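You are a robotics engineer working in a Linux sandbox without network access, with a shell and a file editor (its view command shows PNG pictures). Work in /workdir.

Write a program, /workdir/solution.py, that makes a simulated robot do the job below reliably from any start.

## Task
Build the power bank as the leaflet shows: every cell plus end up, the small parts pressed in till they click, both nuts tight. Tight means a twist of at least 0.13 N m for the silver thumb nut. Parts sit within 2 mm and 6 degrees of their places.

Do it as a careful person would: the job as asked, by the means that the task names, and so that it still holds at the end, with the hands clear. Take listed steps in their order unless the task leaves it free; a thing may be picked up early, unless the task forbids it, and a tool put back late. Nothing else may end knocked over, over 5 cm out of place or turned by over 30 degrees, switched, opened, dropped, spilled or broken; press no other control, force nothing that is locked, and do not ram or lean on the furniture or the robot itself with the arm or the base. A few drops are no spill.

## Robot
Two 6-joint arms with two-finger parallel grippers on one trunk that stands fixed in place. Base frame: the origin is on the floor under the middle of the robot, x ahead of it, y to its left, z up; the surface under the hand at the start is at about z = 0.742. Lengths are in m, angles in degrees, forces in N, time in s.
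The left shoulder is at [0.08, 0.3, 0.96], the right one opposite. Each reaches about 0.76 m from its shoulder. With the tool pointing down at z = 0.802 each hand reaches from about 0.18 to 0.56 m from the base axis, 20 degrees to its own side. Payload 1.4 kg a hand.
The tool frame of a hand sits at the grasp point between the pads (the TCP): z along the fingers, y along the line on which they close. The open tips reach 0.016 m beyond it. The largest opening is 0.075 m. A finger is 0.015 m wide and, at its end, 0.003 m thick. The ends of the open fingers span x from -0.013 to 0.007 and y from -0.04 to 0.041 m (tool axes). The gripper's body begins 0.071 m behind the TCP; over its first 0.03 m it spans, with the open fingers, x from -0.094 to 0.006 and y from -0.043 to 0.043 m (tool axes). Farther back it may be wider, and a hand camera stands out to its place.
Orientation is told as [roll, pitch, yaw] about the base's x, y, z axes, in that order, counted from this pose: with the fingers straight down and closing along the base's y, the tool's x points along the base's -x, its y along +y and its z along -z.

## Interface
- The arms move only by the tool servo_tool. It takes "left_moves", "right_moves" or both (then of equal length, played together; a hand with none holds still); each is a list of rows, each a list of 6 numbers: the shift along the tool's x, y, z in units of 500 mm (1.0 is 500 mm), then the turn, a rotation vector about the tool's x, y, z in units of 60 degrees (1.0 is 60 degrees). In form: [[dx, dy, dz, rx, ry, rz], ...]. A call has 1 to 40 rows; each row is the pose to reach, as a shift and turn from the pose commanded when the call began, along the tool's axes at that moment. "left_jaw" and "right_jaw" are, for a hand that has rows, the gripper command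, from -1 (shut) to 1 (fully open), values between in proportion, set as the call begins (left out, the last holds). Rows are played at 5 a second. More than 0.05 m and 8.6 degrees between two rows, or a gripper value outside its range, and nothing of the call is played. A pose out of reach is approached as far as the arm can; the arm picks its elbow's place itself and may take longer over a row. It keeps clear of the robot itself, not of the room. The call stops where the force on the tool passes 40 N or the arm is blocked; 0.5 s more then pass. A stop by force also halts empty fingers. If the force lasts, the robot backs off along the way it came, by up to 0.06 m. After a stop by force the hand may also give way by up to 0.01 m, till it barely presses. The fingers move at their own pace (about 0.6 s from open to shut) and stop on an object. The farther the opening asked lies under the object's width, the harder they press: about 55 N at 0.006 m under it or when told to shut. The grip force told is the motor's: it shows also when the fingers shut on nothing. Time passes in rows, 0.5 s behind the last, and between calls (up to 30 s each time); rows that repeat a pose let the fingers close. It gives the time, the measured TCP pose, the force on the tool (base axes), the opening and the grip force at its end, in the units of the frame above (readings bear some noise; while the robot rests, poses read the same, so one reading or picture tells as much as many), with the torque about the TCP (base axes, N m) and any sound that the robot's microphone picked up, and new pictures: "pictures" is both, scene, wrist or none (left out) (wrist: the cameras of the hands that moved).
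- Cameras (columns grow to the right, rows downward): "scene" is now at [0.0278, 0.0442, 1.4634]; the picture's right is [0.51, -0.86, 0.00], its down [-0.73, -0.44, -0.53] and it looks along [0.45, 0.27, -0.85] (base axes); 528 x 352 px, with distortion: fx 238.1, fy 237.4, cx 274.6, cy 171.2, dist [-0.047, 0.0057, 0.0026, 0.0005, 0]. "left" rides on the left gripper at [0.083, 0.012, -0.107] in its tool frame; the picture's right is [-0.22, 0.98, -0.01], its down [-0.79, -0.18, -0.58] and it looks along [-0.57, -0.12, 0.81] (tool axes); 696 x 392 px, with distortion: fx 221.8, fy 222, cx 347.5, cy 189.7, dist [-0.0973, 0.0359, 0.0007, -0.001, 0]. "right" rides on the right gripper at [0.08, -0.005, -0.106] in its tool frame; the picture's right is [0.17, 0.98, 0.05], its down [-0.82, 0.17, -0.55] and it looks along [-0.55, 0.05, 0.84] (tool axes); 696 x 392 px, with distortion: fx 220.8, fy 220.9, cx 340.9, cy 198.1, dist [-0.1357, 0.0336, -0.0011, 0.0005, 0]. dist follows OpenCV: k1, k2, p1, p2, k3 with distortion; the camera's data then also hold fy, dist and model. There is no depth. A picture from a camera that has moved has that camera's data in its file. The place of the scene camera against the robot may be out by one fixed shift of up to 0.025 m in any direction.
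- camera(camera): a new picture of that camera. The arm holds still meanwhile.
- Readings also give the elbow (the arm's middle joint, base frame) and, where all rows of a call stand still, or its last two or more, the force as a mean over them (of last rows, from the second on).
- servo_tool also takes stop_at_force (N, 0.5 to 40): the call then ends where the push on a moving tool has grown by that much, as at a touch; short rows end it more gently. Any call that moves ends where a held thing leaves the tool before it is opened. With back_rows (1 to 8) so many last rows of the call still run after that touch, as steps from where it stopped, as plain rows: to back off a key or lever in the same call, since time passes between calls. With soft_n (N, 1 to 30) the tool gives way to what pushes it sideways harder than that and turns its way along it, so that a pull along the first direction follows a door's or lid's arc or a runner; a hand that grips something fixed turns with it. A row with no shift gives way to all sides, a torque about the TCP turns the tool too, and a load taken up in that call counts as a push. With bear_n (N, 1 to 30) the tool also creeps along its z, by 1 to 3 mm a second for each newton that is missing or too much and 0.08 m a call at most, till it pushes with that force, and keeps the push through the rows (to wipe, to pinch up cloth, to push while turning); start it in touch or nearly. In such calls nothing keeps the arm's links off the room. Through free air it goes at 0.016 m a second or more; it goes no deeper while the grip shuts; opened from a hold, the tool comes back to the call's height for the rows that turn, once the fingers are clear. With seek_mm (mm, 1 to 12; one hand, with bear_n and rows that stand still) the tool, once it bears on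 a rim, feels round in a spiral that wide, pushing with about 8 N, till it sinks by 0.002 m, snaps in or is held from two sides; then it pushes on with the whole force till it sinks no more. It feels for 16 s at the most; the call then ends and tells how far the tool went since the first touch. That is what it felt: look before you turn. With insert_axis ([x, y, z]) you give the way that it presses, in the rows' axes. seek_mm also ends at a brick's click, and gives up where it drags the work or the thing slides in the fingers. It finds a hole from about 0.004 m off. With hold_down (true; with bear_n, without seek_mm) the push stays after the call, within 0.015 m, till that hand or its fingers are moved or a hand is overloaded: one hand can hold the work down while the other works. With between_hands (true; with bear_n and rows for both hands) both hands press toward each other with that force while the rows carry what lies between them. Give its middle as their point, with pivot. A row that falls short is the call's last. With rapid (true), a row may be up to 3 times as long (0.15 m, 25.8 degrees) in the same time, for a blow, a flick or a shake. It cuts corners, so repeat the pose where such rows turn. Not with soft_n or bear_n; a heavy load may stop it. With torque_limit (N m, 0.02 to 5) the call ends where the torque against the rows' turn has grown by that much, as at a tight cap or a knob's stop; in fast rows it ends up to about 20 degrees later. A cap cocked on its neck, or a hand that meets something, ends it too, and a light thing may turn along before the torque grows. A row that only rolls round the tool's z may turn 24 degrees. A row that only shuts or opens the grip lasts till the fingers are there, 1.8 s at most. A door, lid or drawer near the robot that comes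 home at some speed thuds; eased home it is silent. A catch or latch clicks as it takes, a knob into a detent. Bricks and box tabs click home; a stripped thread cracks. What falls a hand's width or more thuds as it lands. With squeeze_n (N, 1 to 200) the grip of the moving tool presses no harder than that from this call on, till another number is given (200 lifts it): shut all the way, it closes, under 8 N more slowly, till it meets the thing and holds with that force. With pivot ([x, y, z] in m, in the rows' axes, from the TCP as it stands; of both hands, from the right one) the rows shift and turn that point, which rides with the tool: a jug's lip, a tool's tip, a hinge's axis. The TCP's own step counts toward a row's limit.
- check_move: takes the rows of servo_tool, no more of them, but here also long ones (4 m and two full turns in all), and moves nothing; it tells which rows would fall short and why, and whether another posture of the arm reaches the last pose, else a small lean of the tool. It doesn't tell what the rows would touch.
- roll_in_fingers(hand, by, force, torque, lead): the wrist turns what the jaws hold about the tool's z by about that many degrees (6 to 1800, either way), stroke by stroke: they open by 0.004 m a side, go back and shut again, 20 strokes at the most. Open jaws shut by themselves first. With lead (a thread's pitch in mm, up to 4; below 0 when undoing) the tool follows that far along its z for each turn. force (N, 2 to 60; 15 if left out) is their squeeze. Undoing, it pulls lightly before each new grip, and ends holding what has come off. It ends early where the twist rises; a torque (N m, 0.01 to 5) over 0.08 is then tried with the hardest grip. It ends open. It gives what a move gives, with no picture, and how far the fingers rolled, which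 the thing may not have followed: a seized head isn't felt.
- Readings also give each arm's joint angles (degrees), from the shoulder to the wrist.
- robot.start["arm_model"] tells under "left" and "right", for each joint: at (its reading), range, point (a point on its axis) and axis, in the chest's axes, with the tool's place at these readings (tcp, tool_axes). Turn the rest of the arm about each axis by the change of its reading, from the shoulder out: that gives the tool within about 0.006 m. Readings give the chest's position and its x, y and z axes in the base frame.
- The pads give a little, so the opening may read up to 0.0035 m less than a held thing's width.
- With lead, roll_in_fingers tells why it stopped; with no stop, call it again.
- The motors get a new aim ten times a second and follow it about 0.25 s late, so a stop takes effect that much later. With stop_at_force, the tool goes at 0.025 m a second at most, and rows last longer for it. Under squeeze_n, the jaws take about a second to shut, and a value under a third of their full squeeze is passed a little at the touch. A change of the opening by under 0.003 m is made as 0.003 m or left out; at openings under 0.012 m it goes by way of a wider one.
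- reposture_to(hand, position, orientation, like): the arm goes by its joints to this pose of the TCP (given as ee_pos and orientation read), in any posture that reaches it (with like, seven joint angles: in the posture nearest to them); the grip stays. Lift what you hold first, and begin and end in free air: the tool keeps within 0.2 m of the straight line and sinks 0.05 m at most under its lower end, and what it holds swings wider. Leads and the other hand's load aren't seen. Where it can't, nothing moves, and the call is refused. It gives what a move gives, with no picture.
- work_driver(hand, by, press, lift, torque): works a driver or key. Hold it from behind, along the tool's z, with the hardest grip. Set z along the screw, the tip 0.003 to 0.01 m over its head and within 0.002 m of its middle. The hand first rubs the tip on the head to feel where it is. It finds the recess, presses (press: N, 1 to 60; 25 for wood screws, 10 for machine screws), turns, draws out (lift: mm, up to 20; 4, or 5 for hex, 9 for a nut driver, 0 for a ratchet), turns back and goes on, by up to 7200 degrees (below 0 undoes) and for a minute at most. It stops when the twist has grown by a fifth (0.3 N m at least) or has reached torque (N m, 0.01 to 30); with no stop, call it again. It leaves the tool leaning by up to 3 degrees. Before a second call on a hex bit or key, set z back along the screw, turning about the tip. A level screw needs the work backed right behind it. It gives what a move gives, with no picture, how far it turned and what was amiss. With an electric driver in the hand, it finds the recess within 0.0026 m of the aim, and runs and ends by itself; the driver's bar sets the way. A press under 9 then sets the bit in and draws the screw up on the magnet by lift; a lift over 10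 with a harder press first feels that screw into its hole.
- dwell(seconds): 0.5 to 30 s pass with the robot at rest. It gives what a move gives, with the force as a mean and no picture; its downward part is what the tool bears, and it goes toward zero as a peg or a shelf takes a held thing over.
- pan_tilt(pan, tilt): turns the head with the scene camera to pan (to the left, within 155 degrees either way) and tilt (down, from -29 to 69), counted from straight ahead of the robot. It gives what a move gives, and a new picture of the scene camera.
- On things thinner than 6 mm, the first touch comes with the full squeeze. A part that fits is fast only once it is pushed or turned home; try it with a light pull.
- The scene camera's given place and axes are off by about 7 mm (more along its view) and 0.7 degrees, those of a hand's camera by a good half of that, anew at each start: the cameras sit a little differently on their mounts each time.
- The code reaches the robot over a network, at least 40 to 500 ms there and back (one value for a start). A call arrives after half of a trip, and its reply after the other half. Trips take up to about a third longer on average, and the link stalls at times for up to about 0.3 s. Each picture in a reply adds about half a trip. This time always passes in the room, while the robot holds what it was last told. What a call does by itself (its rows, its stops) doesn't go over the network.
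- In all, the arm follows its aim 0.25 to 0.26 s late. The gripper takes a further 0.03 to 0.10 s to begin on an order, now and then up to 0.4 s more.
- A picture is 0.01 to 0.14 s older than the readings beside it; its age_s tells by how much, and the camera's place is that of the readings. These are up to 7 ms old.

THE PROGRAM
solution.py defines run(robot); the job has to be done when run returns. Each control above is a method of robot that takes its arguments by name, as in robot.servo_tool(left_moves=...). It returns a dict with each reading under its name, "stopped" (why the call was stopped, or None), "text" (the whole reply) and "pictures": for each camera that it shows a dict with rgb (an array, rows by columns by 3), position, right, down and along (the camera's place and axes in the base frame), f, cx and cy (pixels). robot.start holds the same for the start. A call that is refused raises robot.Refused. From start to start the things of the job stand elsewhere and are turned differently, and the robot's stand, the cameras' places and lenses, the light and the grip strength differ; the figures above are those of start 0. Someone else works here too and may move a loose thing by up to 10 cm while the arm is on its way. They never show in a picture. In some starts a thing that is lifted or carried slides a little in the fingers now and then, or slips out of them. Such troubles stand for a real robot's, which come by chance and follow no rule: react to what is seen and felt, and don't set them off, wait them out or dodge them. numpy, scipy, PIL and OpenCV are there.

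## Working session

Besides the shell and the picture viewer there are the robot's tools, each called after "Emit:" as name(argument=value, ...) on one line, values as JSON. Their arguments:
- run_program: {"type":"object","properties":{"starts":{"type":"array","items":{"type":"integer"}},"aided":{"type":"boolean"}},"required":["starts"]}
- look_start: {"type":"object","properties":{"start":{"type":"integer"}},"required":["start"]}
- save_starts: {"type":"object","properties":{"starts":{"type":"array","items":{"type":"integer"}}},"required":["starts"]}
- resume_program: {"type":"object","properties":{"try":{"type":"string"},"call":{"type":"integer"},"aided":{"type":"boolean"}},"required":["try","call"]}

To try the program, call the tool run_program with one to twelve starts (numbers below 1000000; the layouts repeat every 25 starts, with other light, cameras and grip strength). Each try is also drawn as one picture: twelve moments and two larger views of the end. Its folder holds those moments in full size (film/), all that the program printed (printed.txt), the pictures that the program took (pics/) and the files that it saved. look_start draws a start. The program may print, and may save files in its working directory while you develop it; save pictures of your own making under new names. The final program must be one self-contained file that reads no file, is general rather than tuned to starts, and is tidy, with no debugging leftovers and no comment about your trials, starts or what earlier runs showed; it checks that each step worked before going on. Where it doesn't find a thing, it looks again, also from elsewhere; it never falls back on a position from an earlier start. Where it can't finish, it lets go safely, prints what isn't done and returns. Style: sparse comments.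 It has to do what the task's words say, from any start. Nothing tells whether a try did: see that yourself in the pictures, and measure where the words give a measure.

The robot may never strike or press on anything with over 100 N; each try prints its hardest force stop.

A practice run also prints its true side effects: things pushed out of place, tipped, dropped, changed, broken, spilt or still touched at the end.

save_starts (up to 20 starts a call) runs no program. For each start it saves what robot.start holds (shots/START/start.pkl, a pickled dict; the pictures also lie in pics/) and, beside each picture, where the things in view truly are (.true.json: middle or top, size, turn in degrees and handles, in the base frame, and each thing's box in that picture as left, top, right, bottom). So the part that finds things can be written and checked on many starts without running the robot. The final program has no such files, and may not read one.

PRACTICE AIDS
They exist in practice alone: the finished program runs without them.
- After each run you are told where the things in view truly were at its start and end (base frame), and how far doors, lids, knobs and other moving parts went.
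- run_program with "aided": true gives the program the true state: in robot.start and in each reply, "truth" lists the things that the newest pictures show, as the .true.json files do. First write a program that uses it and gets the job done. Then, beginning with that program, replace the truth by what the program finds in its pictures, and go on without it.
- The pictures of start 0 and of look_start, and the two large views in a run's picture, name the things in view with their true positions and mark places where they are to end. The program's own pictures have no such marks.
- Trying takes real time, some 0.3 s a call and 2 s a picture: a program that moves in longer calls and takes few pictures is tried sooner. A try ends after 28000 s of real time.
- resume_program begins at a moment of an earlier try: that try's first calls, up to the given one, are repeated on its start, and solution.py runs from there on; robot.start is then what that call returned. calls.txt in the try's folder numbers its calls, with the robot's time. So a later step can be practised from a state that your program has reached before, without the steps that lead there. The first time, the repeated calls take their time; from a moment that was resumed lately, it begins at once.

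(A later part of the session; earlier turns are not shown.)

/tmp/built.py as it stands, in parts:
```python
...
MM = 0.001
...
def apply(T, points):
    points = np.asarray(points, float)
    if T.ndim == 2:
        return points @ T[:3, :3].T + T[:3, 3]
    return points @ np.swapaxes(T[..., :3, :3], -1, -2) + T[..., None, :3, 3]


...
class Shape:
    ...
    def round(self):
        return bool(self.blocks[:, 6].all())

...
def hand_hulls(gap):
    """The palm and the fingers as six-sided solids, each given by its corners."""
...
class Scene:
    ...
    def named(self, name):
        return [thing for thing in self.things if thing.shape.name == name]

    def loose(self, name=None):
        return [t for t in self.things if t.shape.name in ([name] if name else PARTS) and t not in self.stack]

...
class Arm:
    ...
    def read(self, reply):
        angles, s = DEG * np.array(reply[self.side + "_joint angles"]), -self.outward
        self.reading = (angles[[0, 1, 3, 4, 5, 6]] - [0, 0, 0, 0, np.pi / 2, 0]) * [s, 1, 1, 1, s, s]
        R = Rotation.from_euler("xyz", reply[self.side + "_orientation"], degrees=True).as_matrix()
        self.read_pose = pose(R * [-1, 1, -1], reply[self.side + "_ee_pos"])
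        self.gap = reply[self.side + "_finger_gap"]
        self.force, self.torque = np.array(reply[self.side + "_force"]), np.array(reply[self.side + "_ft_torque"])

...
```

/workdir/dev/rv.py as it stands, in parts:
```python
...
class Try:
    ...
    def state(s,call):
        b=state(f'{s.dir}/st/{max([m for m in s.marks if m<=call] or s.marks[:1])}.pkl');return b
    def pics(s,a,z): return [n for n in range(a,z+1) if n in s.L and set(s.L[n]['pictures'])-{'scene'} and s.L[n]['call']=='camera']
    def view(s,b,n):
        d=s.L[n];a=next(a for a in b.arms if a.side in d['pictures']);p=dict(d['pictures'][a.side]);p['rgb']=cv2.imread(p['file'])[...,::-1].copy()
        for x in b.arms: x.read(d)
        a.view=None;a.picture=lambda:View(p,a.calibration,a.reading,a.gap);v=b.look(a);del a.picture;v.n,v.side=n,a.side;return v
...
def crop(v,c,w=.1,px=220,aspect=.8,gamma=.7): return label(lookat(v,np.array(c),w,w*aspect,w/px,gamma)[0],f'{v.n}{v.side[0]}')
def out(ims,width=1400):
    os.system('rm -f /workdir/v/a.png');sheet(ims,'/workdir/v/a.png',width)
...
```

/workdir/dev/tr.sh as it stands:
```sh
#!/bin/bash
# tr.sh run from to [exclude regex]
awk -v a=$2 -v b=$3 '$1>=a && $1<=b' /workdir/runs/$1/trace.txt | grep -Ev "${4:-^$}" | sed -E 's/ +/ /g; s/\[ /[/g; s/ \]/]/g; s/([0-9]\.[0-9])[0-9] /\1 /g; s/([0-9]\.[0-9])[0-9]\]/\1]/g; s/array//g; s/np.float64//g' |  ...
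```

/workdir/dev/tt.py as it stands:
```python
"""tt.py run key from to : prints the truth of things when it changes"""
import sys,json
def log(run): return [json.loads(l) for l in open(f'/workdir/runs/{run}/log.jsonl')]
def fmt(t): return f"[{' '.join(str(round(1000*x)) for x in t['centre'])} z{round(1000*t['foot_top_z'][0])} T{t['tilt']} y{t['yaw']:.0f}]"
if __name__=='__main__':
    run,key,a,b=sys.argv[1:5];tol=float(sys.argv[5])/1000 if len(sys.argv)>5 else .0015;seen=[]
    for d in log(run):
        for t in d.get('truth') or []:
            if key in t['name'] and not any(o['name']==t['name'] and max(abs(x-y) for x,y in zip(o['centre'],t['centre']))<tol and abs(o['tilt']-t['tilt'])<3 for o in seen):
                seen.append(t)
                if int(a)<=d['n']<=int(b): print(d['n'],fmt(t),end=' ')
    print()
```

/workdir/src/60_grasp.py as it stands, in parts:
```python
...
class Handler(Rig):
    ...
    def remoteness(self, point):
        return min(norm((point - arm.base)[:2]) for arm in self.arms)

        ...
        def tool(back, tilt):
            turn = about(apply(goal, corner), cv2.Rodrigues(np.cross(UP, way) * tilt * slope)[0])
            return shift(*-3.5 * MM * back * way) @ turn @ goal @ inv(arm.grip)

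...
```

```bash
cd /workdir && W=135 dev/tr.sh 056_start510 1645 1900 "trim|miss|gauge|seen \[|ADV|sunk|found|plan|make way"; n=$(grep -m1 "ADV 15" runs/056_start506/trace.txt | cut -d' ' -f1); W=135 dev/tr.sh 056_start506 $n 1340 "trim|miss|gauge|seen \[|ADV|sunk|found|plan|make way"
```

```text
1645 press 15 [-2.4 1.5 12.5] 
1646 press 21 [-1.3 0.5 21.3] 
1647 press 27 [-2.2 1. 26.8] snap
1651 inspect button [0.3 -0.2 0.2 0.9 1.3 0.3] [56, 54, 46] 0.5 0
1651 coax dome right [0. -120.] 1.2 [17.4 86.4 31.5 8.8 -12.4 56.9] 55 0.658
1668 lies dome [(90, 0, 0), (90, 0, 0), (62, 0, 0), (62, 0, 0), (88, 0, 0), (91, 0, 0), (63, 0, 0)]
1668 review dome [704.2 -180.5 753.1] 0 0.0
1668 TROUBLE the dome was not what it seemed 
1678 lies dome [(1, 51, 78), (1, 51, 77), (179, 36, 47), (90, 35, 35), (2, 50, 75), (2, 51, 79), (176, 36, 46)]
1678 lies dome [(1, 28, 26), (1, 28, 26), (91, 27, 18), (62, 29, 17), (11, 29, 27), (8, 29, 28), (94, 31, 31)]
1685 lies dome [(2, 57, 92), (2, 56, 90), (177, 38, 54), (61, 44, 44), (2, 55, 88), (2, 56, 90), (175, 39, 55)]
1685 review dome [716.2 -73.2 748.3] 1 0.57
1685 coax dome right [-56.3 32.5] 1.2 [15.1 81.9 41.4 3.5 -20.8 -72.3] 57 0.654
1708 lies dome [(61, 10, 0), (2, 9, 0), (1, 8, 0), (61, 9, 0), (51, 10, 0), (10, 9, 0), (7, 9, 0)]
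1708 review dome [669.1 -35.4 754.1] 0 0.1
1708 TROUBLE the dome was not what it seemed 
1719 lies dome [(1, 57, 111), (1, 57, 111), (178, 46, 97), (62, 50, 74), (1, 57, 111), (1, 58, 114), (174, 45, 93)]
1725 lies dome [(1, 51, 80), (1, 50, 76), (178, 37, 48), (62, 36, 37), (1, 52, 80), (1, 51, 78), (175, 38, 52)]
1725 review dome [715.3 -57.5 747.7] 1 0.51
1725 coax dome right [-23.3 -86.9] 1.2 [21.1 86.8 28.6 13.3 6.9 63.9] 52 0.651
1731 STOP None , approached as far as the arm can: row 15 (row 15: the arm is stretched; short by 0.0 m and 1.0 degrees)
1732 TROUBLE the right arm fell short 
1741 lies dome [(1, 63, 108), (1, 63, 107), (176, 46, 73), (62, 50, 57), (1, 63, 106), (1, 65, 110), (158, 51, 84)]
1741 review dome [715.3 -57. 748.1] 1 0.63
1741 coax dome right [-32.5 -56.3] 1.2 [20.8 88.5 27.6 12.1 4.9 77.4] 53 0.65
1780 lies dome [(89, 5, 0), (89, 3, 0), (62, 3, 0), (61, 3, 0), (102, 7, 0), (73, 2, 0), (52, 5, 0)]
1780 review dome [670.8 -98. 754.3] 0 0.07
1780 TROUBLE the dome was not what it seemed 
1790 lies dome [(1, 58, 117), (1, 58, 117), (177, 43, 85), (61, 52, 73), (1, 60, 121), (2, 58, 116), (172, 44, 90)]
1796 lies dome [(2, 66, 113), (2, 66, 113), (175, 47, 76), (61, 55, 59), (3, 67, 115), (3, 66, 112), (173, 47, 79)]
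1796 review dome [721.4 -60.8 747.5] 1 0.66
1796 coax dome right [-23.3 -86.9] 1.2 [19.8 87.7 29.2 8.8 1.7 66.5] 55 0.656
1823 lies dome [(90, 0, 0), (180, 0, 0), (62, 0, 0), (2, 0, 0), (90, 0, 0), (178, 0, 0), (62, 0, 0)]
1823 review dome [701.6 -146.9 752.9] 0 0.0
1823 TROUBLE the dome was not what it seemed 
1834 lies dome [(1, 52, 106), (2, 52, 104), (62, 42, 63), (62, 41, 61), (3, 53, 105), (3, 54, 107), (59, 42, 63)]
1834 lies dome [(90, 27, 19), (62, 30, 18), (91, 25, 14), (2, 23, 14), (75, 31, 24), (64, 32, 22), (76, 31, 23)]
1838 lies dome [(2, 61, 101), (3, 59, 96), (178, 38, 51), (60, 43, 46), (3, 61, 101), (3, 59, 97), (175, 38, 52)]
1838 review dome [725.7 -77.9 748.] 1 0.61
1838 coax dome right [-63.6 63.6] 1.2 [19.4 86.5 32.1 6. 0.8 -57.9] 56 0.667
1863 lies dome [(62, 8, 0), (61, 5, 0), (89, 3, 0), (1, 3, 0), (56, 8, 0), (45, 7, 0), (87, 4, 0)]
1863 review dome [655.6 -22.5 754.1] 0 0.08
1863 TROUBLE the dome was not what it seemed 
1875 lies dome [(0, 36, 49), (1, 36, 49), (179, 29, 34), (62, 29, 30), (4, 35, 45), (2, 36, 48), (168, 31, 39)]
1875 lies dome [(62, 32, 27), (90, 32, 21), (1, 27, 20), (1, 27, 19), (59, 39, 46), (116, 33, 27), (13, 33, 28)]
1875 lies dome [(0, 37, 50), (0, 36, 49), (178, 29, 34), (62, 29, 30), (2, 37, 49), (2, 37, 49), (162, 31, 42)]
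1875 lies dome [(61, 33, 30), (1, 28, 21), (62, 33, 18), (89, 28, 16), (45, 34, 30), (11, 32, 27), (53, 29, 12)]
1880 lies dome [(1, 30, 28), (1, 30, 28), (177, 23, 11), (63, 23, 8), (2, 31, 30), (2, 31, 30), (173, 25, 17)]
1880 review dome [722.5 -53.1 748.1] 1 0.3
1880 coax dome right [-43.5 -11.6] 2.5 [19.9 80.4 42.9 7.2 8.7 103.2] 51 0.662
1899 END 5980
1034 coax nut right [-21.2 -21.2] 2.5 [20.7 89.6 25.2 11.4 -10.1 -83.2] 56 0.707
1050 lies nut [(91, 24, 24), (58, 24, 22), (2, 15, 4), (55, 17, 3), (102, 23, 22), (89, 28, 35), (33, 21, 14)]
1050 review nut [738.7 -62. 755.7] 0 0.24
1050 TROUBLE the nut was not what it seemed 
1095 lies nut [(2, 18, 31), (2, 17, 24), (55, 20, 24), (57, 19, 23), (10, 21, 48), (40, 21, 32), (67, 23, 42)]
1095 lies nut [(90, 21, 39), (89, 21, 35), (2, 17, 21), (57, 15, 0), (93, 20, 31), (85, 21, 32), (12, 16, 18)]
1095 lies nut [(56, 19, 23), (90, 19, 21), (90, 19, 19), (1, 13, 0), (42, 20, 29), (83, 19, 21), (75, 23, 45)]
1095 lies nut [(54, 25, 66), (89, 25, 61), (91, 22, 41), (2, 16, 17), (35, 38, 156), (80, 22, 39), (98, 19, 24)]
1101 lies nut [(55, 18, 7), (57, 17, 2), (90, 16, 1), (2, 11, 0), (54, 18, 6), (60, 18, 6), (88, 13, 0)]
1101 review nut [647. 395.2 752.9] 1 0.18
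1101 TROUBLE the nut was not what it seemed 
1145 lies nut [(1, 19, 33), (1, 17, 23), (88, 19, 22), (90, 19, 19), (10, 17, 24), (17, 17, 20), (74, 21, 34)]
1145 lies nut [(2, 20, 46), (89, 21, 35), (57, 20, 28), (2, 18, 27), (26, 28, 84), (84, 25, 59), (71, 24, 55)]
1145 lies nut [(55, 22, 46), (90, 22, 37), (56, 22, 35), (89, 21, 32), (31, 38, 138), (82, 21, 37), (72, 23, 47)]
1145 lies nut [(90, 23, 45), (57, 22, 43), (91, 20, 28), (91, 18, 19), (80, 22, 44), (41, 23, 45), (79, 20, 30)]
1152 lies nut [(56, 25, 25), (89, 23, 21), (55, 19, 8), (88, 15, 0), (40, 21, 13), (89, 25, 25), (40, 24, 22)]
1152 review nut [652. 387.5 758.9] 1 0.25
1152 shunt nut left 6.6 [314.6 302.1 756.3] 0.0
1175 TROUBLE the hand does not get to the nut 
1175 shunt nut left 7.4 [300.8 125.8 756.3] 0.0
1178 TROUBLE the nut has moved 
1184 lies nut [(55, 19, 11), (56, 17, 4), (88, 17, 3), (90, 14, 0), (55, 20, 12), (43, 19, 9), (75, 25, 26)]
1184 review nut [664.4 382. 752.6] 0 0.25
1184 coax nut left [-45. 0.] 2.5 [8.5 66.7 53.8 22.8 5.1 6.5] 38 0.567
1208 lies nut [(57, 0, 0), (57, 0, 0), (90, 0, 0), (90, 0, 0), (57, 0, 0), (56, 0, 0), (90, 0, 0)]
1208 review nut [619.9 382.1 757.4] 1 0.0
1208 TROUBLE the nut was not what it seemed 
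1253 lies nut [(1, 19, 37), (90, 21, 35), (1, 18, 31), (179, 19, 25), (14, 18, 30), (92, 21, 36), (15, 20, 46)]
1253 lies nut [(91, 24, 60), (91, 23, 44), (1, 19, 32), (0, 18, 30), (92, 25, 61), (93, 23, 46), (5, 18, 32)]
1253 lies nut [(90, 19, 25), (90, 18, 16), (58, 17, 12), (89, 17, 8), (92, 18, 16), (91, 18, 18), (43, 19, 24)]
1253 lies nut [(90, 20, 32), (91, 20, 31), (1, 17, 23), (89, 17, 10), (92, 21, 36), (93, 20, 33), (14, 21, 53)]
1260 lies nut [(57, 17, 6), (90, 17, 5), (89, 17, 3), (54, 16, 2), (50, 19, 11), (87, 19, 10), (89, 19, 10)]
1260 review nut [674.2 370.8 763.1] 1 0.17
1260 TROUBLE the nut was not what it seemed 
1304 lies nut [(57, 17, 13), (89, 18, 12), (2, 16, 12), (91, 17, 10), (51, 18, 14), (76, 19, 22), (9, 15, 4)]
1304 lies nut [(57, 23, 45), (90, 22, 38), (91, 19, 21), (1, 16, 16), (58, 21, 36), (80, 18, 16), (105, 23, 48)]
1304 lies nut [(90, 22, 37), (90, 21, 33), (57, 20, 27), (1, 17, 18), (85, 21, 30), (92, 22, 41), (42, 20, 31)]
1304 lies nut [(56, 23, 48), (88, 21, 33), (56, 19, 23), (1, 13, 0), (36, 37, 140), (74, 26, 58), (36, 36, 136)]
1312 lies nut [(89, 25, 27), (91, 24, 26), (3, 19, 15), (55, 22, 14), (89, 18, 7), (86, 29, 35), (27, 16, 2)]
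1312 review nut [734.6 -60.9 755.5] 0 0.25
1312 coax nut right [-86.9 23.3] 2.5 [19.9 80. 43.9 3.3 -7.3 -99.] 54 0.638
1331 END 3961
```

```bash
cd /workdir && grep -hE "coax (dome|nut|port)|review (dome|port)|(dome|port block) was not" runs/053_start310/trace.txt runs/056_start500/trace.txt runs/056_start503/trace.txt runs/055_start423/trace.txt runs/055_start438/trace.txt | sed -E 's/ +/ /g' | cut -c1-120; dev/r <<'E'
from rv import *
ims=[]
t=Try('056.510');b=t.state(1651);c=b.scene.named('dome')[0].middle;print(c/MM,b.scene.level,b.remoteness(c))
for a,z in (1651,1668),(1685,1708),(1741,1780),(1796,1823),(1838,1863),(1880,1899):
    P=t.pics(a+1,z);big=[n for n in range(a+1,z) if t.L[n]['call']=='servo_tool' and len(t.L[n]['kw'].get('right_moves',[]))==21 and len(t.L[n-1]['kw'].get('right_moves',[]))<=3 and t.L[n-1]['call']=='servo_tool']
    n=max(p for p in P if p<big[0]);v=t.view(b,n);ims.append(crop(v,c,.16,345,.7));arm=b.arms[1];o=[]
    for m in range(big[0]-2,big[0]+1): arm.read(t.L[m]);o.append(((arm.tool[:3,3]-[0,0,b.scene.level])/MM).round(1));
    tips=apply(arm.tool,np.concatenate(hand_hulls(0)));print(a,*o,'tip',round((tips[:,2].min()-b.scene.level)/MM,1),arm.force)
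for n in t.pics(1679,1685)[:2]: ims.append(crop(t.view(b,n),c,.25,345,.7))
t=Try('056.506');b=t.state(1034);c=b.scene.loose('nut')[0].middle;print(c/MM,b.remoteness(c))
for n in t.pics(1035,1050)[-4:]: ims.append(crop(t.view(b,n),c,.16,345,.7))
out(ims)
E
```

```text
554 coax port block left [-46. -46.] 1.2 [-22.9 82.8 32.4 18. 6. 49.6] 48 0.648
578 review port block [653.5 -22.1 747.4] 1 0.66
958 coax nut left [-21.2 -21.2] 1.2 [-25.1 77.6 47.4 2.1 7.2 47.6] 54 0.66
1061 coax nut right [-31.8 31.8] 1.2 [ 9.9 77.1 46.9 8.3 -8.0 -57.6] 49 0.649
588 coax port block right [-26.0 -15. ] 1.2 [22.1 78.4 47.1 10.6 3.1 89.8] 45 0.628
611 review port block [633.3 -51.2 736.4] 1 0.68
[706.99 -59.84 748.04] 0.738626547444091 0.6901258746501762Traceback (most recent call last):
  File "/tmp/r_1041.py", line 8, in <module>
    n=max(p for p in P if p<big[0]);v=t.view(b,n);ims.append(crop(v,c,.16,345,.7));arm=b.arms[1];o=[]
  File "/tmp/r_1041.py", line 8, in <genexpr>
    n=max(p for p in P if p<big[0]);v=t.view(b,n);ims.append(crop(v,c,.16,345,.7));arm=b.arms[1];o=[]
                            ~~~^^^
IndexError: list index out of range
```

View /workdir/v/a.png

```text
The path /workdir/v/a.png does not exist. Please provide a valid path.
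```

```bash
cd /workdir && dev/r <<'E'
from rv import *
ims=[]
t=Try('056.510');b=t.state(1651);c=b.scene.named('dome')[0].middle
def rows(n): return len((t.L[n].get('kw') or {}).get('right_moves',[]))
for a,z in (1651,1668),(1685,1708),(1741,1780),(1796,1823),(1838,1863),(1880,1899):
    P=t.pics(a+1,z);big=[n for n in range(a+1,z) if rows(n)>=21 and 0<rows(n-1)<=6 and 0<rows(n+1)<=6]
    if not big: print(a,[rows(n) for n in range(a,z)]);continue
    n=max(p for p in P if p<big[0]);v=t.view(b,n);ims.append(crop(v,c,.16,345,.7));arm=b.arms[1];o=[]
    for m in range(big[0]-1,big[0]+1):
        arm.read(t.L[m]);tips=apply(arm.tool,np.concatenate(hand_hulls(0)));o.append(((tips[tips[:,2].argmin()]-[0,0,b.scene.level])/MM).round(1));
    print(a,*o,arm.force)
for n in t.pics(1679,1685)[:2]: ims.append(crop(t.view(b,n),c,.25,345,.7))
t=Try('056.506');b=t.state(1034);c=b.scene.loose('nut')[0].middle;print(c/MM,b.remoteness(c))
for n in t.pics(1035,1050)[-4:]: ims.append(crop(t.view(b,n),c,.16,345,.7))
out(ims)
E
```

```text
1651 [696.4 -22.3   3.2] [ 697.  -146.3   -2. ] [0.1 1.3 1.7]
1685 [742.7 -94.4   4.4] [682.1 -63.6  -1.7] [ 4.   1.1 -0.9]
1741 [713.2 -19.6  -2.8] [687.9 -76.7  -3.6] [ 4.8  2.2 -0.6]
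1796 [715.4 -22.8   3.2] [ 698.  -109.7   -1.3] [ 5.5  2.5 -0.2]
1838 [ 747.  -107.7    8.1] [684.  -45.   -0.5] [4.3 1.1 0. ]
1880 [726.2 -50.8  15. ] [669.4 -68.6  -3.9] [ 3.7  0.6 -0.7]
[751.39 -55.52 753.76] 0.7333397412574675
```

View /workdir/v/a.png

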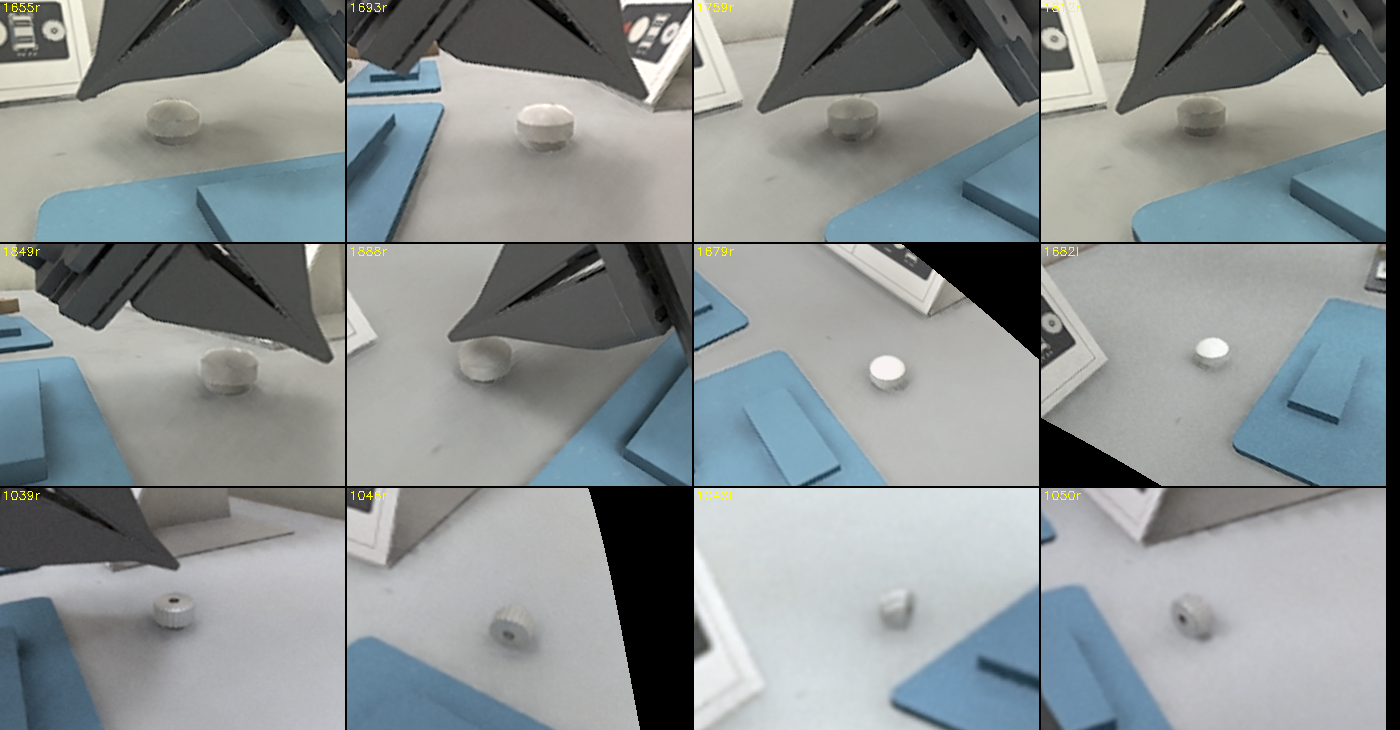

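```bash
cd /workdir && W=115 dev/tr.sh 056_start504 800 1000 "trim|miss|gauge|ADV|found|lies|plan"; echo; W=130 dev/tr.sh 056_start504 1560 1640 "trim|miss|gauge|seen \[|ADV|sunk|lies"; grep -E "^1[6-8].* (review|inspect|twist|STOP|plan)" runs/056_start504/trace.txt | sed -E 's/ +/ /g' | cut -c1-130;  W=130 dev/tr.sh 056_start504 1870 2010 "trim|miss|gauge|seen \[|ADV|sunk|lies"; grep -h STOP runs/056_*/trace.txt | grep -v "left the tool" | sed -E 's/.*\(row [0-9]+: //' | cut -c1-100 | sort | uniq -c
```

```text
803 astray [-0.9 0.9 0.7] 0.4 0.51
803 inspect port block [0.6 0.5 0.2 0.2 1.4 -0.7] [55, 52, 43] 0.5 0
805 seen [6.9 -1.4 0.] 0.6 0.8 19
805 TROUBLE the sleeve has moved 
813 review sleeve [716. 55.1 783.3] 1 0.6
817 seen [0.4 0.5 -0.4] 0.4 0.9 32
831 sunk [5.4 2.6 4.2]
832 seen [0.2 -1.2 0.3] 0.0 0.1 20
834 gap 1.7999999999999998 54.4
836 TROUBLE the sleeve was not caught well 
853 review sleeve [724.2 14.6 782.8] 1 0.58
856 seen [4.2 2.3 -1.1] 0.5 0.9 43
856 TROUBLE the sleeve has moved 
863 review sleeve [726.3 15.1 785.] 1 0.43
865 seen [0.9 2.4 -1.3] 0.5 0.8 23
866 STOP None , approached as far as the arm can: row 16 (row 16: the arm is stretched; short by 0.008 m and 1.0 de
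867 TROUBLE the right arm fell short 
872 seen [0.1 1.7 -0.9] 0.5 0.4 24
888 sunk [1. -0.3 4.9]
889 seen [-1.3 -1.6 -0.5] 0.0 0.2 19
891 gap 1.7999999999999998 54.4
893 TROUBLE the sleeve was not caught well 
909 review sleeve [696.3 32.1 782.7] 1 0.64
914 seen [1.3 1.5 -1.3] 0.5 0.8 41
936 sunk [-5.9 -4.1 -0.2]
937 seen [-0.1 -0.1 0.] 0.0 0.1 29
939 gap 1.7999999999999998 54.4
941 TROUBLE the sleeve was not caught well 
963 review sleeve [690.1 0. 783.1] 1 0.47
966 seen [0.7 -1.2 -0.2] 0.6 0.8 28
972 seen [3.3 -0.2 -0.6] 0.0 0.1 15
974 gap 1.7999999999999998 54.4
976 TROUBLE the sleeve was not caught well 
989 review sleeve [698.1 -28.2 784.5] 1 0.35
992 seen [0.8 -1.5 -0.3] 0.5 0.8 0
996 seen [0.5 -1. -0.5] 0.6 0.8 0
998 gap 54.4 54.4

1587 twist 0.0 [0. 0. 5. 6. 0. 4. -3. 3. 3. 4. 5. 2. -2. 6. 1. 5. -0. 1. 3. 8.] 18
1592 inspect nut [3. -0.6 5.1 -6. 16.1 -5.] [9, 9, 16] 0.1 0
1597 inspect nut [1.1 0.6 0.8 1.8 0.7 0.8] [6, 6, 6] 0.0 0
1597 TROUBLE the nut is not to be seen in its place 
1609 found [(nut, 28), (nut, 25)]
1609 found [(nut, 25), (nut, 19)]
1620 review button [245.1 -185.3 751.5] 1 0.32
1627 review dome [370.2 -106.6 755.] 1 0.24
1627 TROUBLE the dome was not what it seemed 
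1635 review nut [480.4 -200.6 754.3] 1 0.09
1635 TROUBLE the nut was not what it seemed 
188 inspect pink cell [-0.4 0.9 -0. 0.3 0.4 0.1] [60, 36, 40] 0.6 0
188 plan pink cell [593.2 194.7 779.5] left 1.7 45
1620 review button [ 245.1 -185.3 751.5] 1 0.32
1627 review dome [ 370.2 -106.6 755. ] 1 0.24
1635 review nut [ 480.4 -200.6 754.3] 1 0.09
1652 review dome [ 370.1 -105.4 755.8] 1 0.63
1659 review nut [234.8 -16.9 751.5] -1 0.3
1659 plan nut [ 328.5 -398.5 752.1] right 1.5 25
1745 inspect nut [-1. -1.4 8.8 1.2 0.7 -0.3] [44, 46, 36] 0.46 0
1756 STOP None , approached as far as the arm can: row 1 (row 1: the arm can't take that pose from this posture; short by 0.0 m an
1772 STOP None , approached as far as the arm can: row 1 (row 1: the arm can't take that pose from this posture; short by 0.0 m an
1844 STOP stopped in row 40 (right hand): the held thing left the tool; the commanded pose is now the measured one 
1881 twist 0.04 [ 0. 0. 0. 6. 8. 10. 19. 21. 22. 20. 13. 11. 9. -0. 14. 12. 14. 18. 21. 20. 20. 22.] 18
1884 plan nut [234.8 -16.9 751.5] None inf None
1881 twist 0.0 [0. 0. 0. 6. 8. 10. 19. 21. 22. 20. 13. 11. 9. -0. 14. 12. 14. 18. 21. 20. 20. 22.] 18
1884 plan nut [234.8 -16.9 751.5] None inf None
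1884 shunt nut right 5.6 [441.1 -411.1 769.4] -0.17
1895 gap 19.2 20.1
1912 review nut [445.3 -407.1 766.2] 0 0.19
1912 TROUBLE the nut was not what it seemed 
1956 found [(nut, 19), (nut, 18)]
1956 found [(nut, 20), (nut, 19)]
1967 review button [245.6 -185.3 752.3] 1 0.11
1967 TROUBLE the button was not what it seemed 
1975 review dome [370.6 -105.5 756.] 1 0.33
1984 review nut [678.8 -446.4 763.3] 1 0.25
1984 TROUBLE the nut was not what it seemed 
1995 found []
1995 found [(nut, 33), (nut, 16)]
1995 found []
1995 found [(nut, 37), (nut, 10)]
2003 review nut [615.3 -210.3 771.6] 0 0.08
2003 TROUBLE the nut was not what it seemed 
2007 END 6881
      2 joint 4 at its end (1 is at the shoulder); short by 0.003 m and 2.0 degrees)
      2 joint 4 at its end (1 is at the shoulder); short by 0.004 m and 2.0 degrees)
      2 the arm can't take that pose from this posture; short by 0.0 m and 3.0 degrees)
      1 the arm can't take that pose from this posture; short by 0.0 m and 4.0 degrees)
      1 the arm can't take that pose from this posture; short by 0.0 m and 6.0 degrees)
      1 the arm is stretched; short by 0.008 m and 1.0 degrees)
      1 the arm is stretched; short by 0.01 m and 1.0 degrees)
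      1 the arm would meet the other arm; short by 0.003 m and 0.0 degrees)
      1 the arm would meet the other arm; short by 0.003 m and 2.0 degrees)
      1 the arm would meet the other arm; short by 0.009 m and 3.0 degrees)
      1 the arm would meet the robot's body; short by 0.003 m and 0.0 degrees)
      1 the arm would meet the robot's body; short by 0.004 m and 0.0 degrees)
```

```bash
cd /workdir && wc -l src/* && cat src/70_job.py
```

```text
   172 src/00_geom.py
    45 src/02_calib.py
   311 src/05_shape.py
   173 src/10_view.py
   226 src/20_map.py
   176 src/25_fit.py
   340 src/30_scene.py
   164 src/40_arm.py
   231 src/50_rig.py
   659 src/60_grasp.py
   356 src/70_job.py
  2853 total


# ---------------------------------------------------------------- the job

# A part, what it goes on and where, the height and play of each mouth on its way in, and where it is let go (mm).
Step = collections.namedtuple("Step", "name base at z mouths release")
STEPS = [
    *(Step("pink cell", "holder", at, 4, [(66, 2.2), (18, 0.8)], 11) for at in POCKETS[:4]),
    *(Step("green cell", "holder", at, 4, [(66, 2.2), (18, 0.8)], 11) for at in POCKETS[4:]),
    Step("contact plate", "holder", (0, 0), 69.8, [(30, 1.2)], 1),
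    Step("charge board", "contact plate", (0, 0), 4.8, [(1.2, 0.5)], 1),
    Step("lamp chip", "charge board", LAMP_AT, 3, [(1.6, 0.5)], 1),
    Step("port block", "charge board", PORT_AT, 3, [(1.6, 0.5)], 1),
    Step("sleeve", "holder", (0, 0), 16.2, [(84, 3), (58, 2), (6, 0.5)], 0.5),
    Step("top plate", "holder", (0, 0), 86.2, [(13, 0.5)], 1),
    *(Step("nut", "top plate", at, 6, [(6.8, 0.4)], 4) for at in STUDS),
    Step("button", "top plate", BUTTON_AT, 0, [(6, 0.3)], 1),
    Step("dome", "top plate", LAMP_AT, 0, [(6, 0.4)], 1),
]
SNAPS = "charge board", "lamp chip", "port block", "button", "dome"


class Seat:
    def __init__(self, step, scene):
        self.name, self.base = step.name, scene.named(step.base)[0]
        self.clicked, self.pressed, self.far_reaches = False, 0, 0
        scale = self.base.shape.scale
        self.T, self.mouths, self.release = shift(*scale * np.array([*step.at, step.z])), scale * np.array(step.mouths), scale * step.release
        self.hover = self.mouths[0, 0] + 8 * MM

    def at(self, height=0.0):
        return self.base.T @ shift(z=height) @ self.T

    def nearest(self, thing):
        """The one of the seat's equal poses that is turned most like the thing."""
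        return min(alike(thing.shape, self.at()), key=lambda T: norm(offset(T, thing.T)[3:]))

    def miss(self, thing):
        """How far the thing lies beside and over its seat, and how far it is turned."""
        d = offset(self.nearest(thing), thing.T)
        return norm(d[:2]), d[2], norm(d[3:5 if thing.shape.round else 6])

    def holds(self, thing):
        beside, over, turned = self.miss(thing)
        slack = 2 if self.name in (*FLAT, "nut") else 1
        return beside < 2 * MM * slack and turned < 5 * DEG * slack and -3 * MM < over < self.mouths[-1, 0] + 2 * MM


class Builder(Handler):
    """Follows the leaflet, and looks after each step at what has come of it."""

    def take_stock(self):
        ahead = 0.52 * unit(np.multiply(self.robot.start["pictures"]["scene"]["along"], [1, 1, 0]))
        for arm in self.arms:
            arm.rest = arm.beside(ahead)
            arm.play([arm.aim_for(arm.rest)], gap=0.02)
        centre = self.work_centre(ahead)
        for aside in 0, 0.12, -0.12:
            with contextlib.suppress(Trouble):
                scene = Scene(self.survey(centre + [0, aside, 0], Arm.picture))
                mosaic = Mosaic(scene.views, *scene.AREA)
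                scene.find_holder(mosaic)
                self.scene = scene
                break
        else:
            raise Trouble("the cell holder is not to be seen")
        found = scene.find_parts(mosaic) + scene.find_parts(mosaic, any_lie=True)
        scene.map_table(mosaic)
        scene.boards.append(fence(scene.holder))
        for arm in self.arms:
            arm.rest = arm.beside(scene.holder.middle, 52)
        self.suspect([thing for thing in found if thing.shape.name in PARTS
                      and (thing.shape.name == "nut" or not thing.upright or thing.rating < (0.4 if thing.small else 0.3)
                           or "cell" in thing.shape.name and polarity(thing, scene.views, scene.things) < 0.3)])
        scene.views = []

    def views_of(self, points, count, skip=(), eyes=(), **options):
        views = []
        for k in range(count):
            nearest = sorted(self.arms, key=lambda arm: norm(arm.base - points.mean(0)) + 0.15 * (arm.view in views[k - 1:]))
            arm = next((arm for arm in nearest if self.watch(arm, points, [*eyes, *(view.eye for view in views)], skip=skip, **options)), None)
            views += [self.look(arm)] if arm else []
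        return views

    def review(self, thing):
        """Looks closely at a thing from several sides, to see that it is there and how it lies."""
        farther = max(self.arms, key=lambda arm: norm(arm.base - thing.middle))
        if norm(farther.tool[:3, 3] - thing.middle) < 0.08:
            with contextlib.suppress(Trouble):
                self.park(farther)
        views = self.views_of(thing.corners + 2 * MM * UP, 3, [thing], slopes=(35, 65))
        self.unsure = [other for other in self.unsure if other is not thing]
        if views:
            found = self.scene.identify(self.scene.refine(thing, views), views)
            thing.T, thing.rating = found.T, found.rating
            trace("review", thing, thing.middle / MM, round(thing.T[2, 2]), round(thing.rating, 2))
            expected = not thing.dubious or any(norm(place - thing.middle) < 0.06 for _, place in self.lost[-2:])
            pale = (0.31 - 0.012 * max(self.setbacks, 5 * expected)) * (thing.shape.plainness < 1)
            least = max((0.27 - 0.007 * self.setbacks) * thing.shape.plainness, pale)
            if thing.rating * self.scene.nearness(thing) < least or not self.scene.is_real(thing):
                self.scene.mistaken.append(thing)
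                self.lose(thing, "was not what it seemed")
            thing.dubious &= thing.rating < 0.38
            thing.reviewed = thing.rating > (0.37 - 0.03 * self.setbacks) * thing.shape.plainness and self.setbacks > 0
        if "cell" in thing.shape.name:
            self.find_plus_end(thing, views)

    def find_plus_end(self, cell, views):
        length, across = 65 * cell.shape.scale, [cell.middle + np.cross(cell.T[:3, 2], UP)] * 2
        for z in length + 2 * MM, -2 * MM:
            if abs(polarity(cell, views, self.scene.things)) < 0.5 and abs(cell.T[2, 2]) < 0.9:
                views = views + self.views_of(apply(cell.T, 5 * MM * compass(6) + z * UP), 1, eyes=across, slopes=(25, 45))
        trace("polarity", round(polarity(cell, views, self.scene.things), 2))
        if polarity(cell, views, self.scene.things) < -0.3 * cell.upright:
            cell.T = cell.T @ pose(rot(0, np.pi), length * UP)

    def seek(self):
        """Looks for the missing parts, in turn about the places where they were last seen and all over the table."""
        scene = self.scene
        if self.leads:
            self.lost.append(self.leads.pop(0))
            spot = np.array([*self.lost[-1][1][:2], scene.level + 0.02])
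            views = self.views_of(spot + np.r_[0.11 * compass(10), 0.05 * compass(6)], 4, slopes=(55, 80), near=0.22)
            area = spot[:2] - 0.2, spot[:2] + 0.2
        else:
            for arm in sorted(self.arms, key=lambda arm: -arm.tool[2, 3]):
                self.park(arm)
            views, area = self.survey(scene.holder.middle + RANDOM.uniform(-0.1, 0.1, 3), self.look), scene.AREA
            self.setbacks, self.leads = self.setbacks + 1, list(dict(self.lost).items())
        if views:
            mosaic = Mosaic(views, *area)
            self.unsure += [thing for thing in scene.loose() if scene.seems_gone(thing, views)]
            self.suspect(scene.find_parts(mosaic, least=0.4) + scene.find_parts(mosaic, True, 0.25 - 0.012 * self.setbacks))
            scene.note_clutter(scene.clutter.data)

    def suspect(self, things):
        self.unsure += things
        for thing in things:
            thing.dubious = True

    def fetch(self, seat):
        """Picks up a part for the seat, or else does what is needed to get at one."""
        task, things, holder = (seat.at(), seat.release, seat.hover), self.scene.loose(seat.name), self.scene.holder
        things = [t for t in things if (abs(apply(inv(holder.T), t.middle)) < holder.shape.bounds()[1] + 0.015).all()] or things
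        plans = [self.choose_grasp(thing, *task) if thing.upright else Plan(np.inf, thing, None, None, None) for thing in things]
        for plan in sorted(plans, key=lambda plan: plan.cost):
            thing = plan.thing
            trace("plan", thing, thing.middle / MM, plan.arm and plan.arm.side, round(plan.cost, 1), plan.arm and round(np.arccos(-plan.grasp.T[2, 2]) / DEG))
            stopover = self.choose_stopover(thing, task) if thing.upright and plan.cost > 9 else plan
            if not (plan.arm or stopover.arm):
                stopover = self.choose_turn(thing)
            best = stopover if stopover.cost < plan.cost + 3 else plan
            if best.arm:
                seat.far_reaches += best.arm.joints(thing.T @ best.grasp.approach)[2] < 32 * DEG
                coaxing = self.choose_coax(thing, 15)[1:] if seat.far_reaches > 2 else ()
                if coaxing:
                    seat.far_reaches = 0
                    return self.coax(thing, *coaxing)
                if best is not plan:
                    return self.shunt(best)
                seat.T = inv(seat.base.T) @ plan.goal
                return self.pick(plan)
        self.setbacks += 1
        return self.make_way(thing)

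    def make_way(self, thing):
        """Shifts a thing that no hand can pinch, or a loose part that keeps the hands from it."""
        (cost, *coaxing), plan, things = self.choose_coax(thing), None, self.scene.things
        for other in sorted(self.scene.neighbours(thing, 0.09), key=lambda other: other.shape.distance(other.T, thing.middle))[:3]:
            things.remove(other)
            freed = self.choose_coax(thing, min(self.choose_grasp(thing, thing.T, MM, MM).cost / 2, cost - 4))[0] + 4.1
            things.append(other)
            if freed < cost:
                way = self.choose_stopover(other, avoid=thing) if other.upright else self.choose_turn(other)
                cost, plan = (freed, way) if way.arm else (cost, plan)
        trace("make way", round(cost, 1))
        if plan:
            return self.shunt(plan)
        if cost == np.inf:
            self.unsure.append(thing)
            raise Trouble(f"no hand can take the {thing}")
        return self.coax(thing, *coaxing)

    def shunt(self, plan):
        trace("shunt", plan.thing, plan.arm.side, round(plan.cost, 1), plan.goal[:3, 3] / MM, round(plan.goal[2, 2], 2))
        turned = not plan.thing.upright
        self.pick(plan)
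        self.set_down(plan.arm, plan.goal)
        if turned:
            self.unsure.append(plan.thing)

    def sight(self, arm, seat, anew=False):
        """Finds the held part and its seat, with the other hand's camera brought to where it sees both."""
        held, eyes = arm.held, [self.look(a).eye for a in (arm, arm.partner)[:1 + anew]]
        edges = held.shape.balls()[::len(held.shape.balls()) // 24, :3]
        points = np.r_[apply(held.T, edges), apply(seat.at(seat.mouths[-1, 0]), edges[::2])]
        self.watch(arm.partner, points, eyes, (15, 40) if seat.base.shape.name == "top plate" else (25, 60), skip=[held])
        self.gauge(arm, seat.base)

    def drive(self, arm, seat, mouth, depth):
        """Takes a part that has entered the mouth on to the depth, and tells whether it got there."""
        thing = arm.held
        if seat.miss(thing)[1] > depth + 0.5 * MM and not arm.clicked:
            self.slide(arm, seat, depth - MM)
        if depth > seat.release or "cell" in seat.name and seat.miss(thing)[1] < mouth - 5 * MM:
            return seat.miss(thing)[1] < (mouth + depth) / 2
        if seat.name in ("charge board", "port block") and not arm.clicked:
            self.push(arm, thing.middle, gap=0, squeeze_n=50)
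        elif seat.miss(thing)[1] > depth + 1.5 * MM and not arm.clicked and seat.name not in FLAT:
            self.push(arm, thing.middle, (5, 10), gap=0, squeeze_n=50)
        seat.clicked = seat.name in SNAPS and arm.clicked
        if seat.clicked or seat.name in FLAT:
            return True
        self.sight(arm, seat, anew=mouth < 2.5 * MM)
        beside, over, turned = seat.miss(thing)
        trace("   driven", round(beside / MM, 1), round(over / MM, 1), round(turned / DEG, 1))
        if mouth < 2.5 * MM:
            return beside + turned * thing.radius < 1.5 * MM and over < mouth + MM
        if "cell" in seat.name:
            return beside < 8 * MM and over < mouth - 4.2 * MM
        return beside < 3.5 * MM and over < max(depth + 3.5 * MM, mouth - 8 * MM)

    def pass_mouth(self, arm, seat, mouth, play, depth):
        """Tries again and again, with the other hand's camera at new places, and tells whether the part went in."""
        for attempt in range(8):
            self.sight(arm, seat, anew=attempt in (2, 4, 6))
            if not self.can_hold(arm, seat.at(seat.release), -2.5 * MM):
                break
            if seat.name == "nut":
                entered = self.thread(arm, seat, mouth, attempt)
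            else:
                within = seat.miss(arm.held)[1] < mouth - 3 * MM
                entered = (within or self.enter(arm, seat, mouth, play, attempt)) and self.drive(arm, seat, mouth, depth)
            if entered:
                return True
            self.slide(arm, seat, max(mouth, seat.miss(arm.held)[1]) + 5 * MM)
        return False

    def insert(self, arm, seat):
        """Takes the held part into its seat, and tells whether it went in."""
        self.look(arm)
        if not self.can_hold(arm, seat.at(seat.release), -2.5 * MM):
            return False
        beside, _, turned = seat.miss(arm.held)
        if beside > 4 * MM or turned > 5 * DEG:
            self.travel(arm, arm.joints(seat.at(seat.hover) @ inv(arm.grip)))
        arm.heard, self.focus = "", seat.base
        depths = [*seat.mouths[1:, 0] + 6 * MM, seat.release]
        return all(self.pass_mouth(arm, seat, *mouth, depth) for mouth, depth in zip(seat.mouths, depths))

    def inspect(self, thing, seat):
        """Finds the part in or on its seat, with both cameras, and from other sides if that leaves doubt."""
        views, start = [self.look(arm) for arm in self.arms], thing.T
        self.scene.track(seat.base, views)
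        others = [other for other in self.scene.things if other is not thing]
        for more in 0, 2:
            views, trials = views + self.views_of(thing.corners + 2 * MM * UP, more, [thing]), []
            for T, doubt, trust in (seat.nearest(thing), (0.7, 1.5, 1, 1), 1), (start, (0.7, 1.5, 1, 1), 0.95), (start, (2, 2, 8, 3), 0.8):
                trials.append(Thing(thing.shape, T).doubt(*doubt))
                trials[-1].rating = search(trials[-1], views, others, colour_weight=0.6) * trust
            best = max(trials, key=merit)
            fit([best], views, others, (2, 1.5))
            thing.T, thing.rating = best.T, best.rating
            trace("  inspect", thing, offset(seat.nearest(thing), thing.T) / np.repeat([MM, DEG], 3), [round(100 * t.rating) for t in trials], round(thing.rating, 2), 0)
            if thing.rating > 0.35 or seat.clicked:
                return
        if thing.rating < 0.24:
            self.lose(thing, "is not to be seen in its place")

    def finish(self, thing, seat):
        """Drives a part that lies in its seat home, and tells whether it is fast there."""
        over, self.focus = seat.miss(thing)[1], seat.base
        if seat.name == "nut":
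            if self.screw(thing, seat, np.clip(over, 0, 5 * MM)):
                return True
            self.setbacks += 3
            self.inspect(thing, seat)
        elif seat.clicked if seat.name in SNAPS else over < 1.5 * MM:
            return True
        elif (seat.name in SNAPS or thing.shape.round) and seat.pressed < (4 if seat.name in FLAT else 1):
            way = np.clip(-offset(seat.nearest(thing), thing.T)[:2] / MM, -1, 1)
            askew = seat.name in FLAT and (seat.pressed or norm(way) > 0.6)
            seat.pressed += 1
            seat.clicked = self.press(thing, UP * (3 * MM if seat.name == "charge board" else thing.shape.bounds()[1, 2]),
                                      bool(askew) * unit(seat.nearest(thing)[:3, :2] @ way))
            self.inspect(thing, seat)
        else:
            self.setbacks += 1
            self.fetch(seat)
        return False

    def advance(self, seat):
        """Does the next thing that the step needs, and returns the part once it is home."""
        arm, self.focus = next((arm for arm in self.arms if arm.held), None), None
        seated = next(filter(seat.holds, self.scene.loose(seat.name)), None)
        self.unsure = [thing for thing in self.unsure if thing in self.scene.loose()]
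        self.leads = [lead for lead in self.leads if lead[0] in self.scene.missing() or self.unsure]
        if self.in_the_way:
            idle, self.in_the_way = self.in_the_way, None
            self.park(idle)
        elif arm:
            thing, seat.pressed = arm.held, 0
            if thing.shape.name == seat.name and self.insert(arm, seat):
                self.look(arm)
                self.let_go(arm)
                self.inspect(thing, seat)
                return seat.clicked and thing
            self.setbacks += 1
            self.set_aside(arm)
        elif self.unsure:
            self.review(self.unsure[0])
        elif self.leads or not self.scene.loose(seat.name):
            self.seek()
        elif seated:
            return self.finish(seated, seat) and seated
        else:
            self.fetch(seat)
        return None

    def carry_out(self, step):
        seat, self.setbacks, reason = Seat(step, self.scene), 0, f"the {step.name} does not go home"
        for _ in range(60):
            try:
                thing = self.advance(seat)
            except (Trouble, ValueError, self.robot.Refused) as trouble:
                trace("TROUBLE", trouble, __import__("traceback").format_exc() if isinstance(trouble, ValueError) else "")
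                thing, reason, self.setbacks = None, str(trouble), self.setbacks + 1
            if thing:
                thing.T = seat.nearest(thing)
                self.scene.stack.append(thing)
                return
            if self.setbacks > 12:
                break
        raise Trouble(reason)

    def withdraw(self):
        for arm in sorted(self.arms, key=lambda arm: not arm.held) * 2 if self.scene else []:
            with contextlib.suppress(Trouble, self.robot.Refused):
                if arm.held:
                    self.set_aside(arm)
                if norm(arm.q - arm.rest) > 10 * DEG:
                    self.park(arm)


def run(robot):
    builder, steps = Builder(robot), list(STEPS)
    try:
        builder.take_stock()
        while steps:
            builder.carry_out(steps[0])
            steps.pop(0)
        print("The power bank is built.")
    except Exception as trouble:
        print(f"Stopped: {trouble}. Not done: {', '.join(step.name for step in steps)}.")
    finally:
        builder.withdraw()
```

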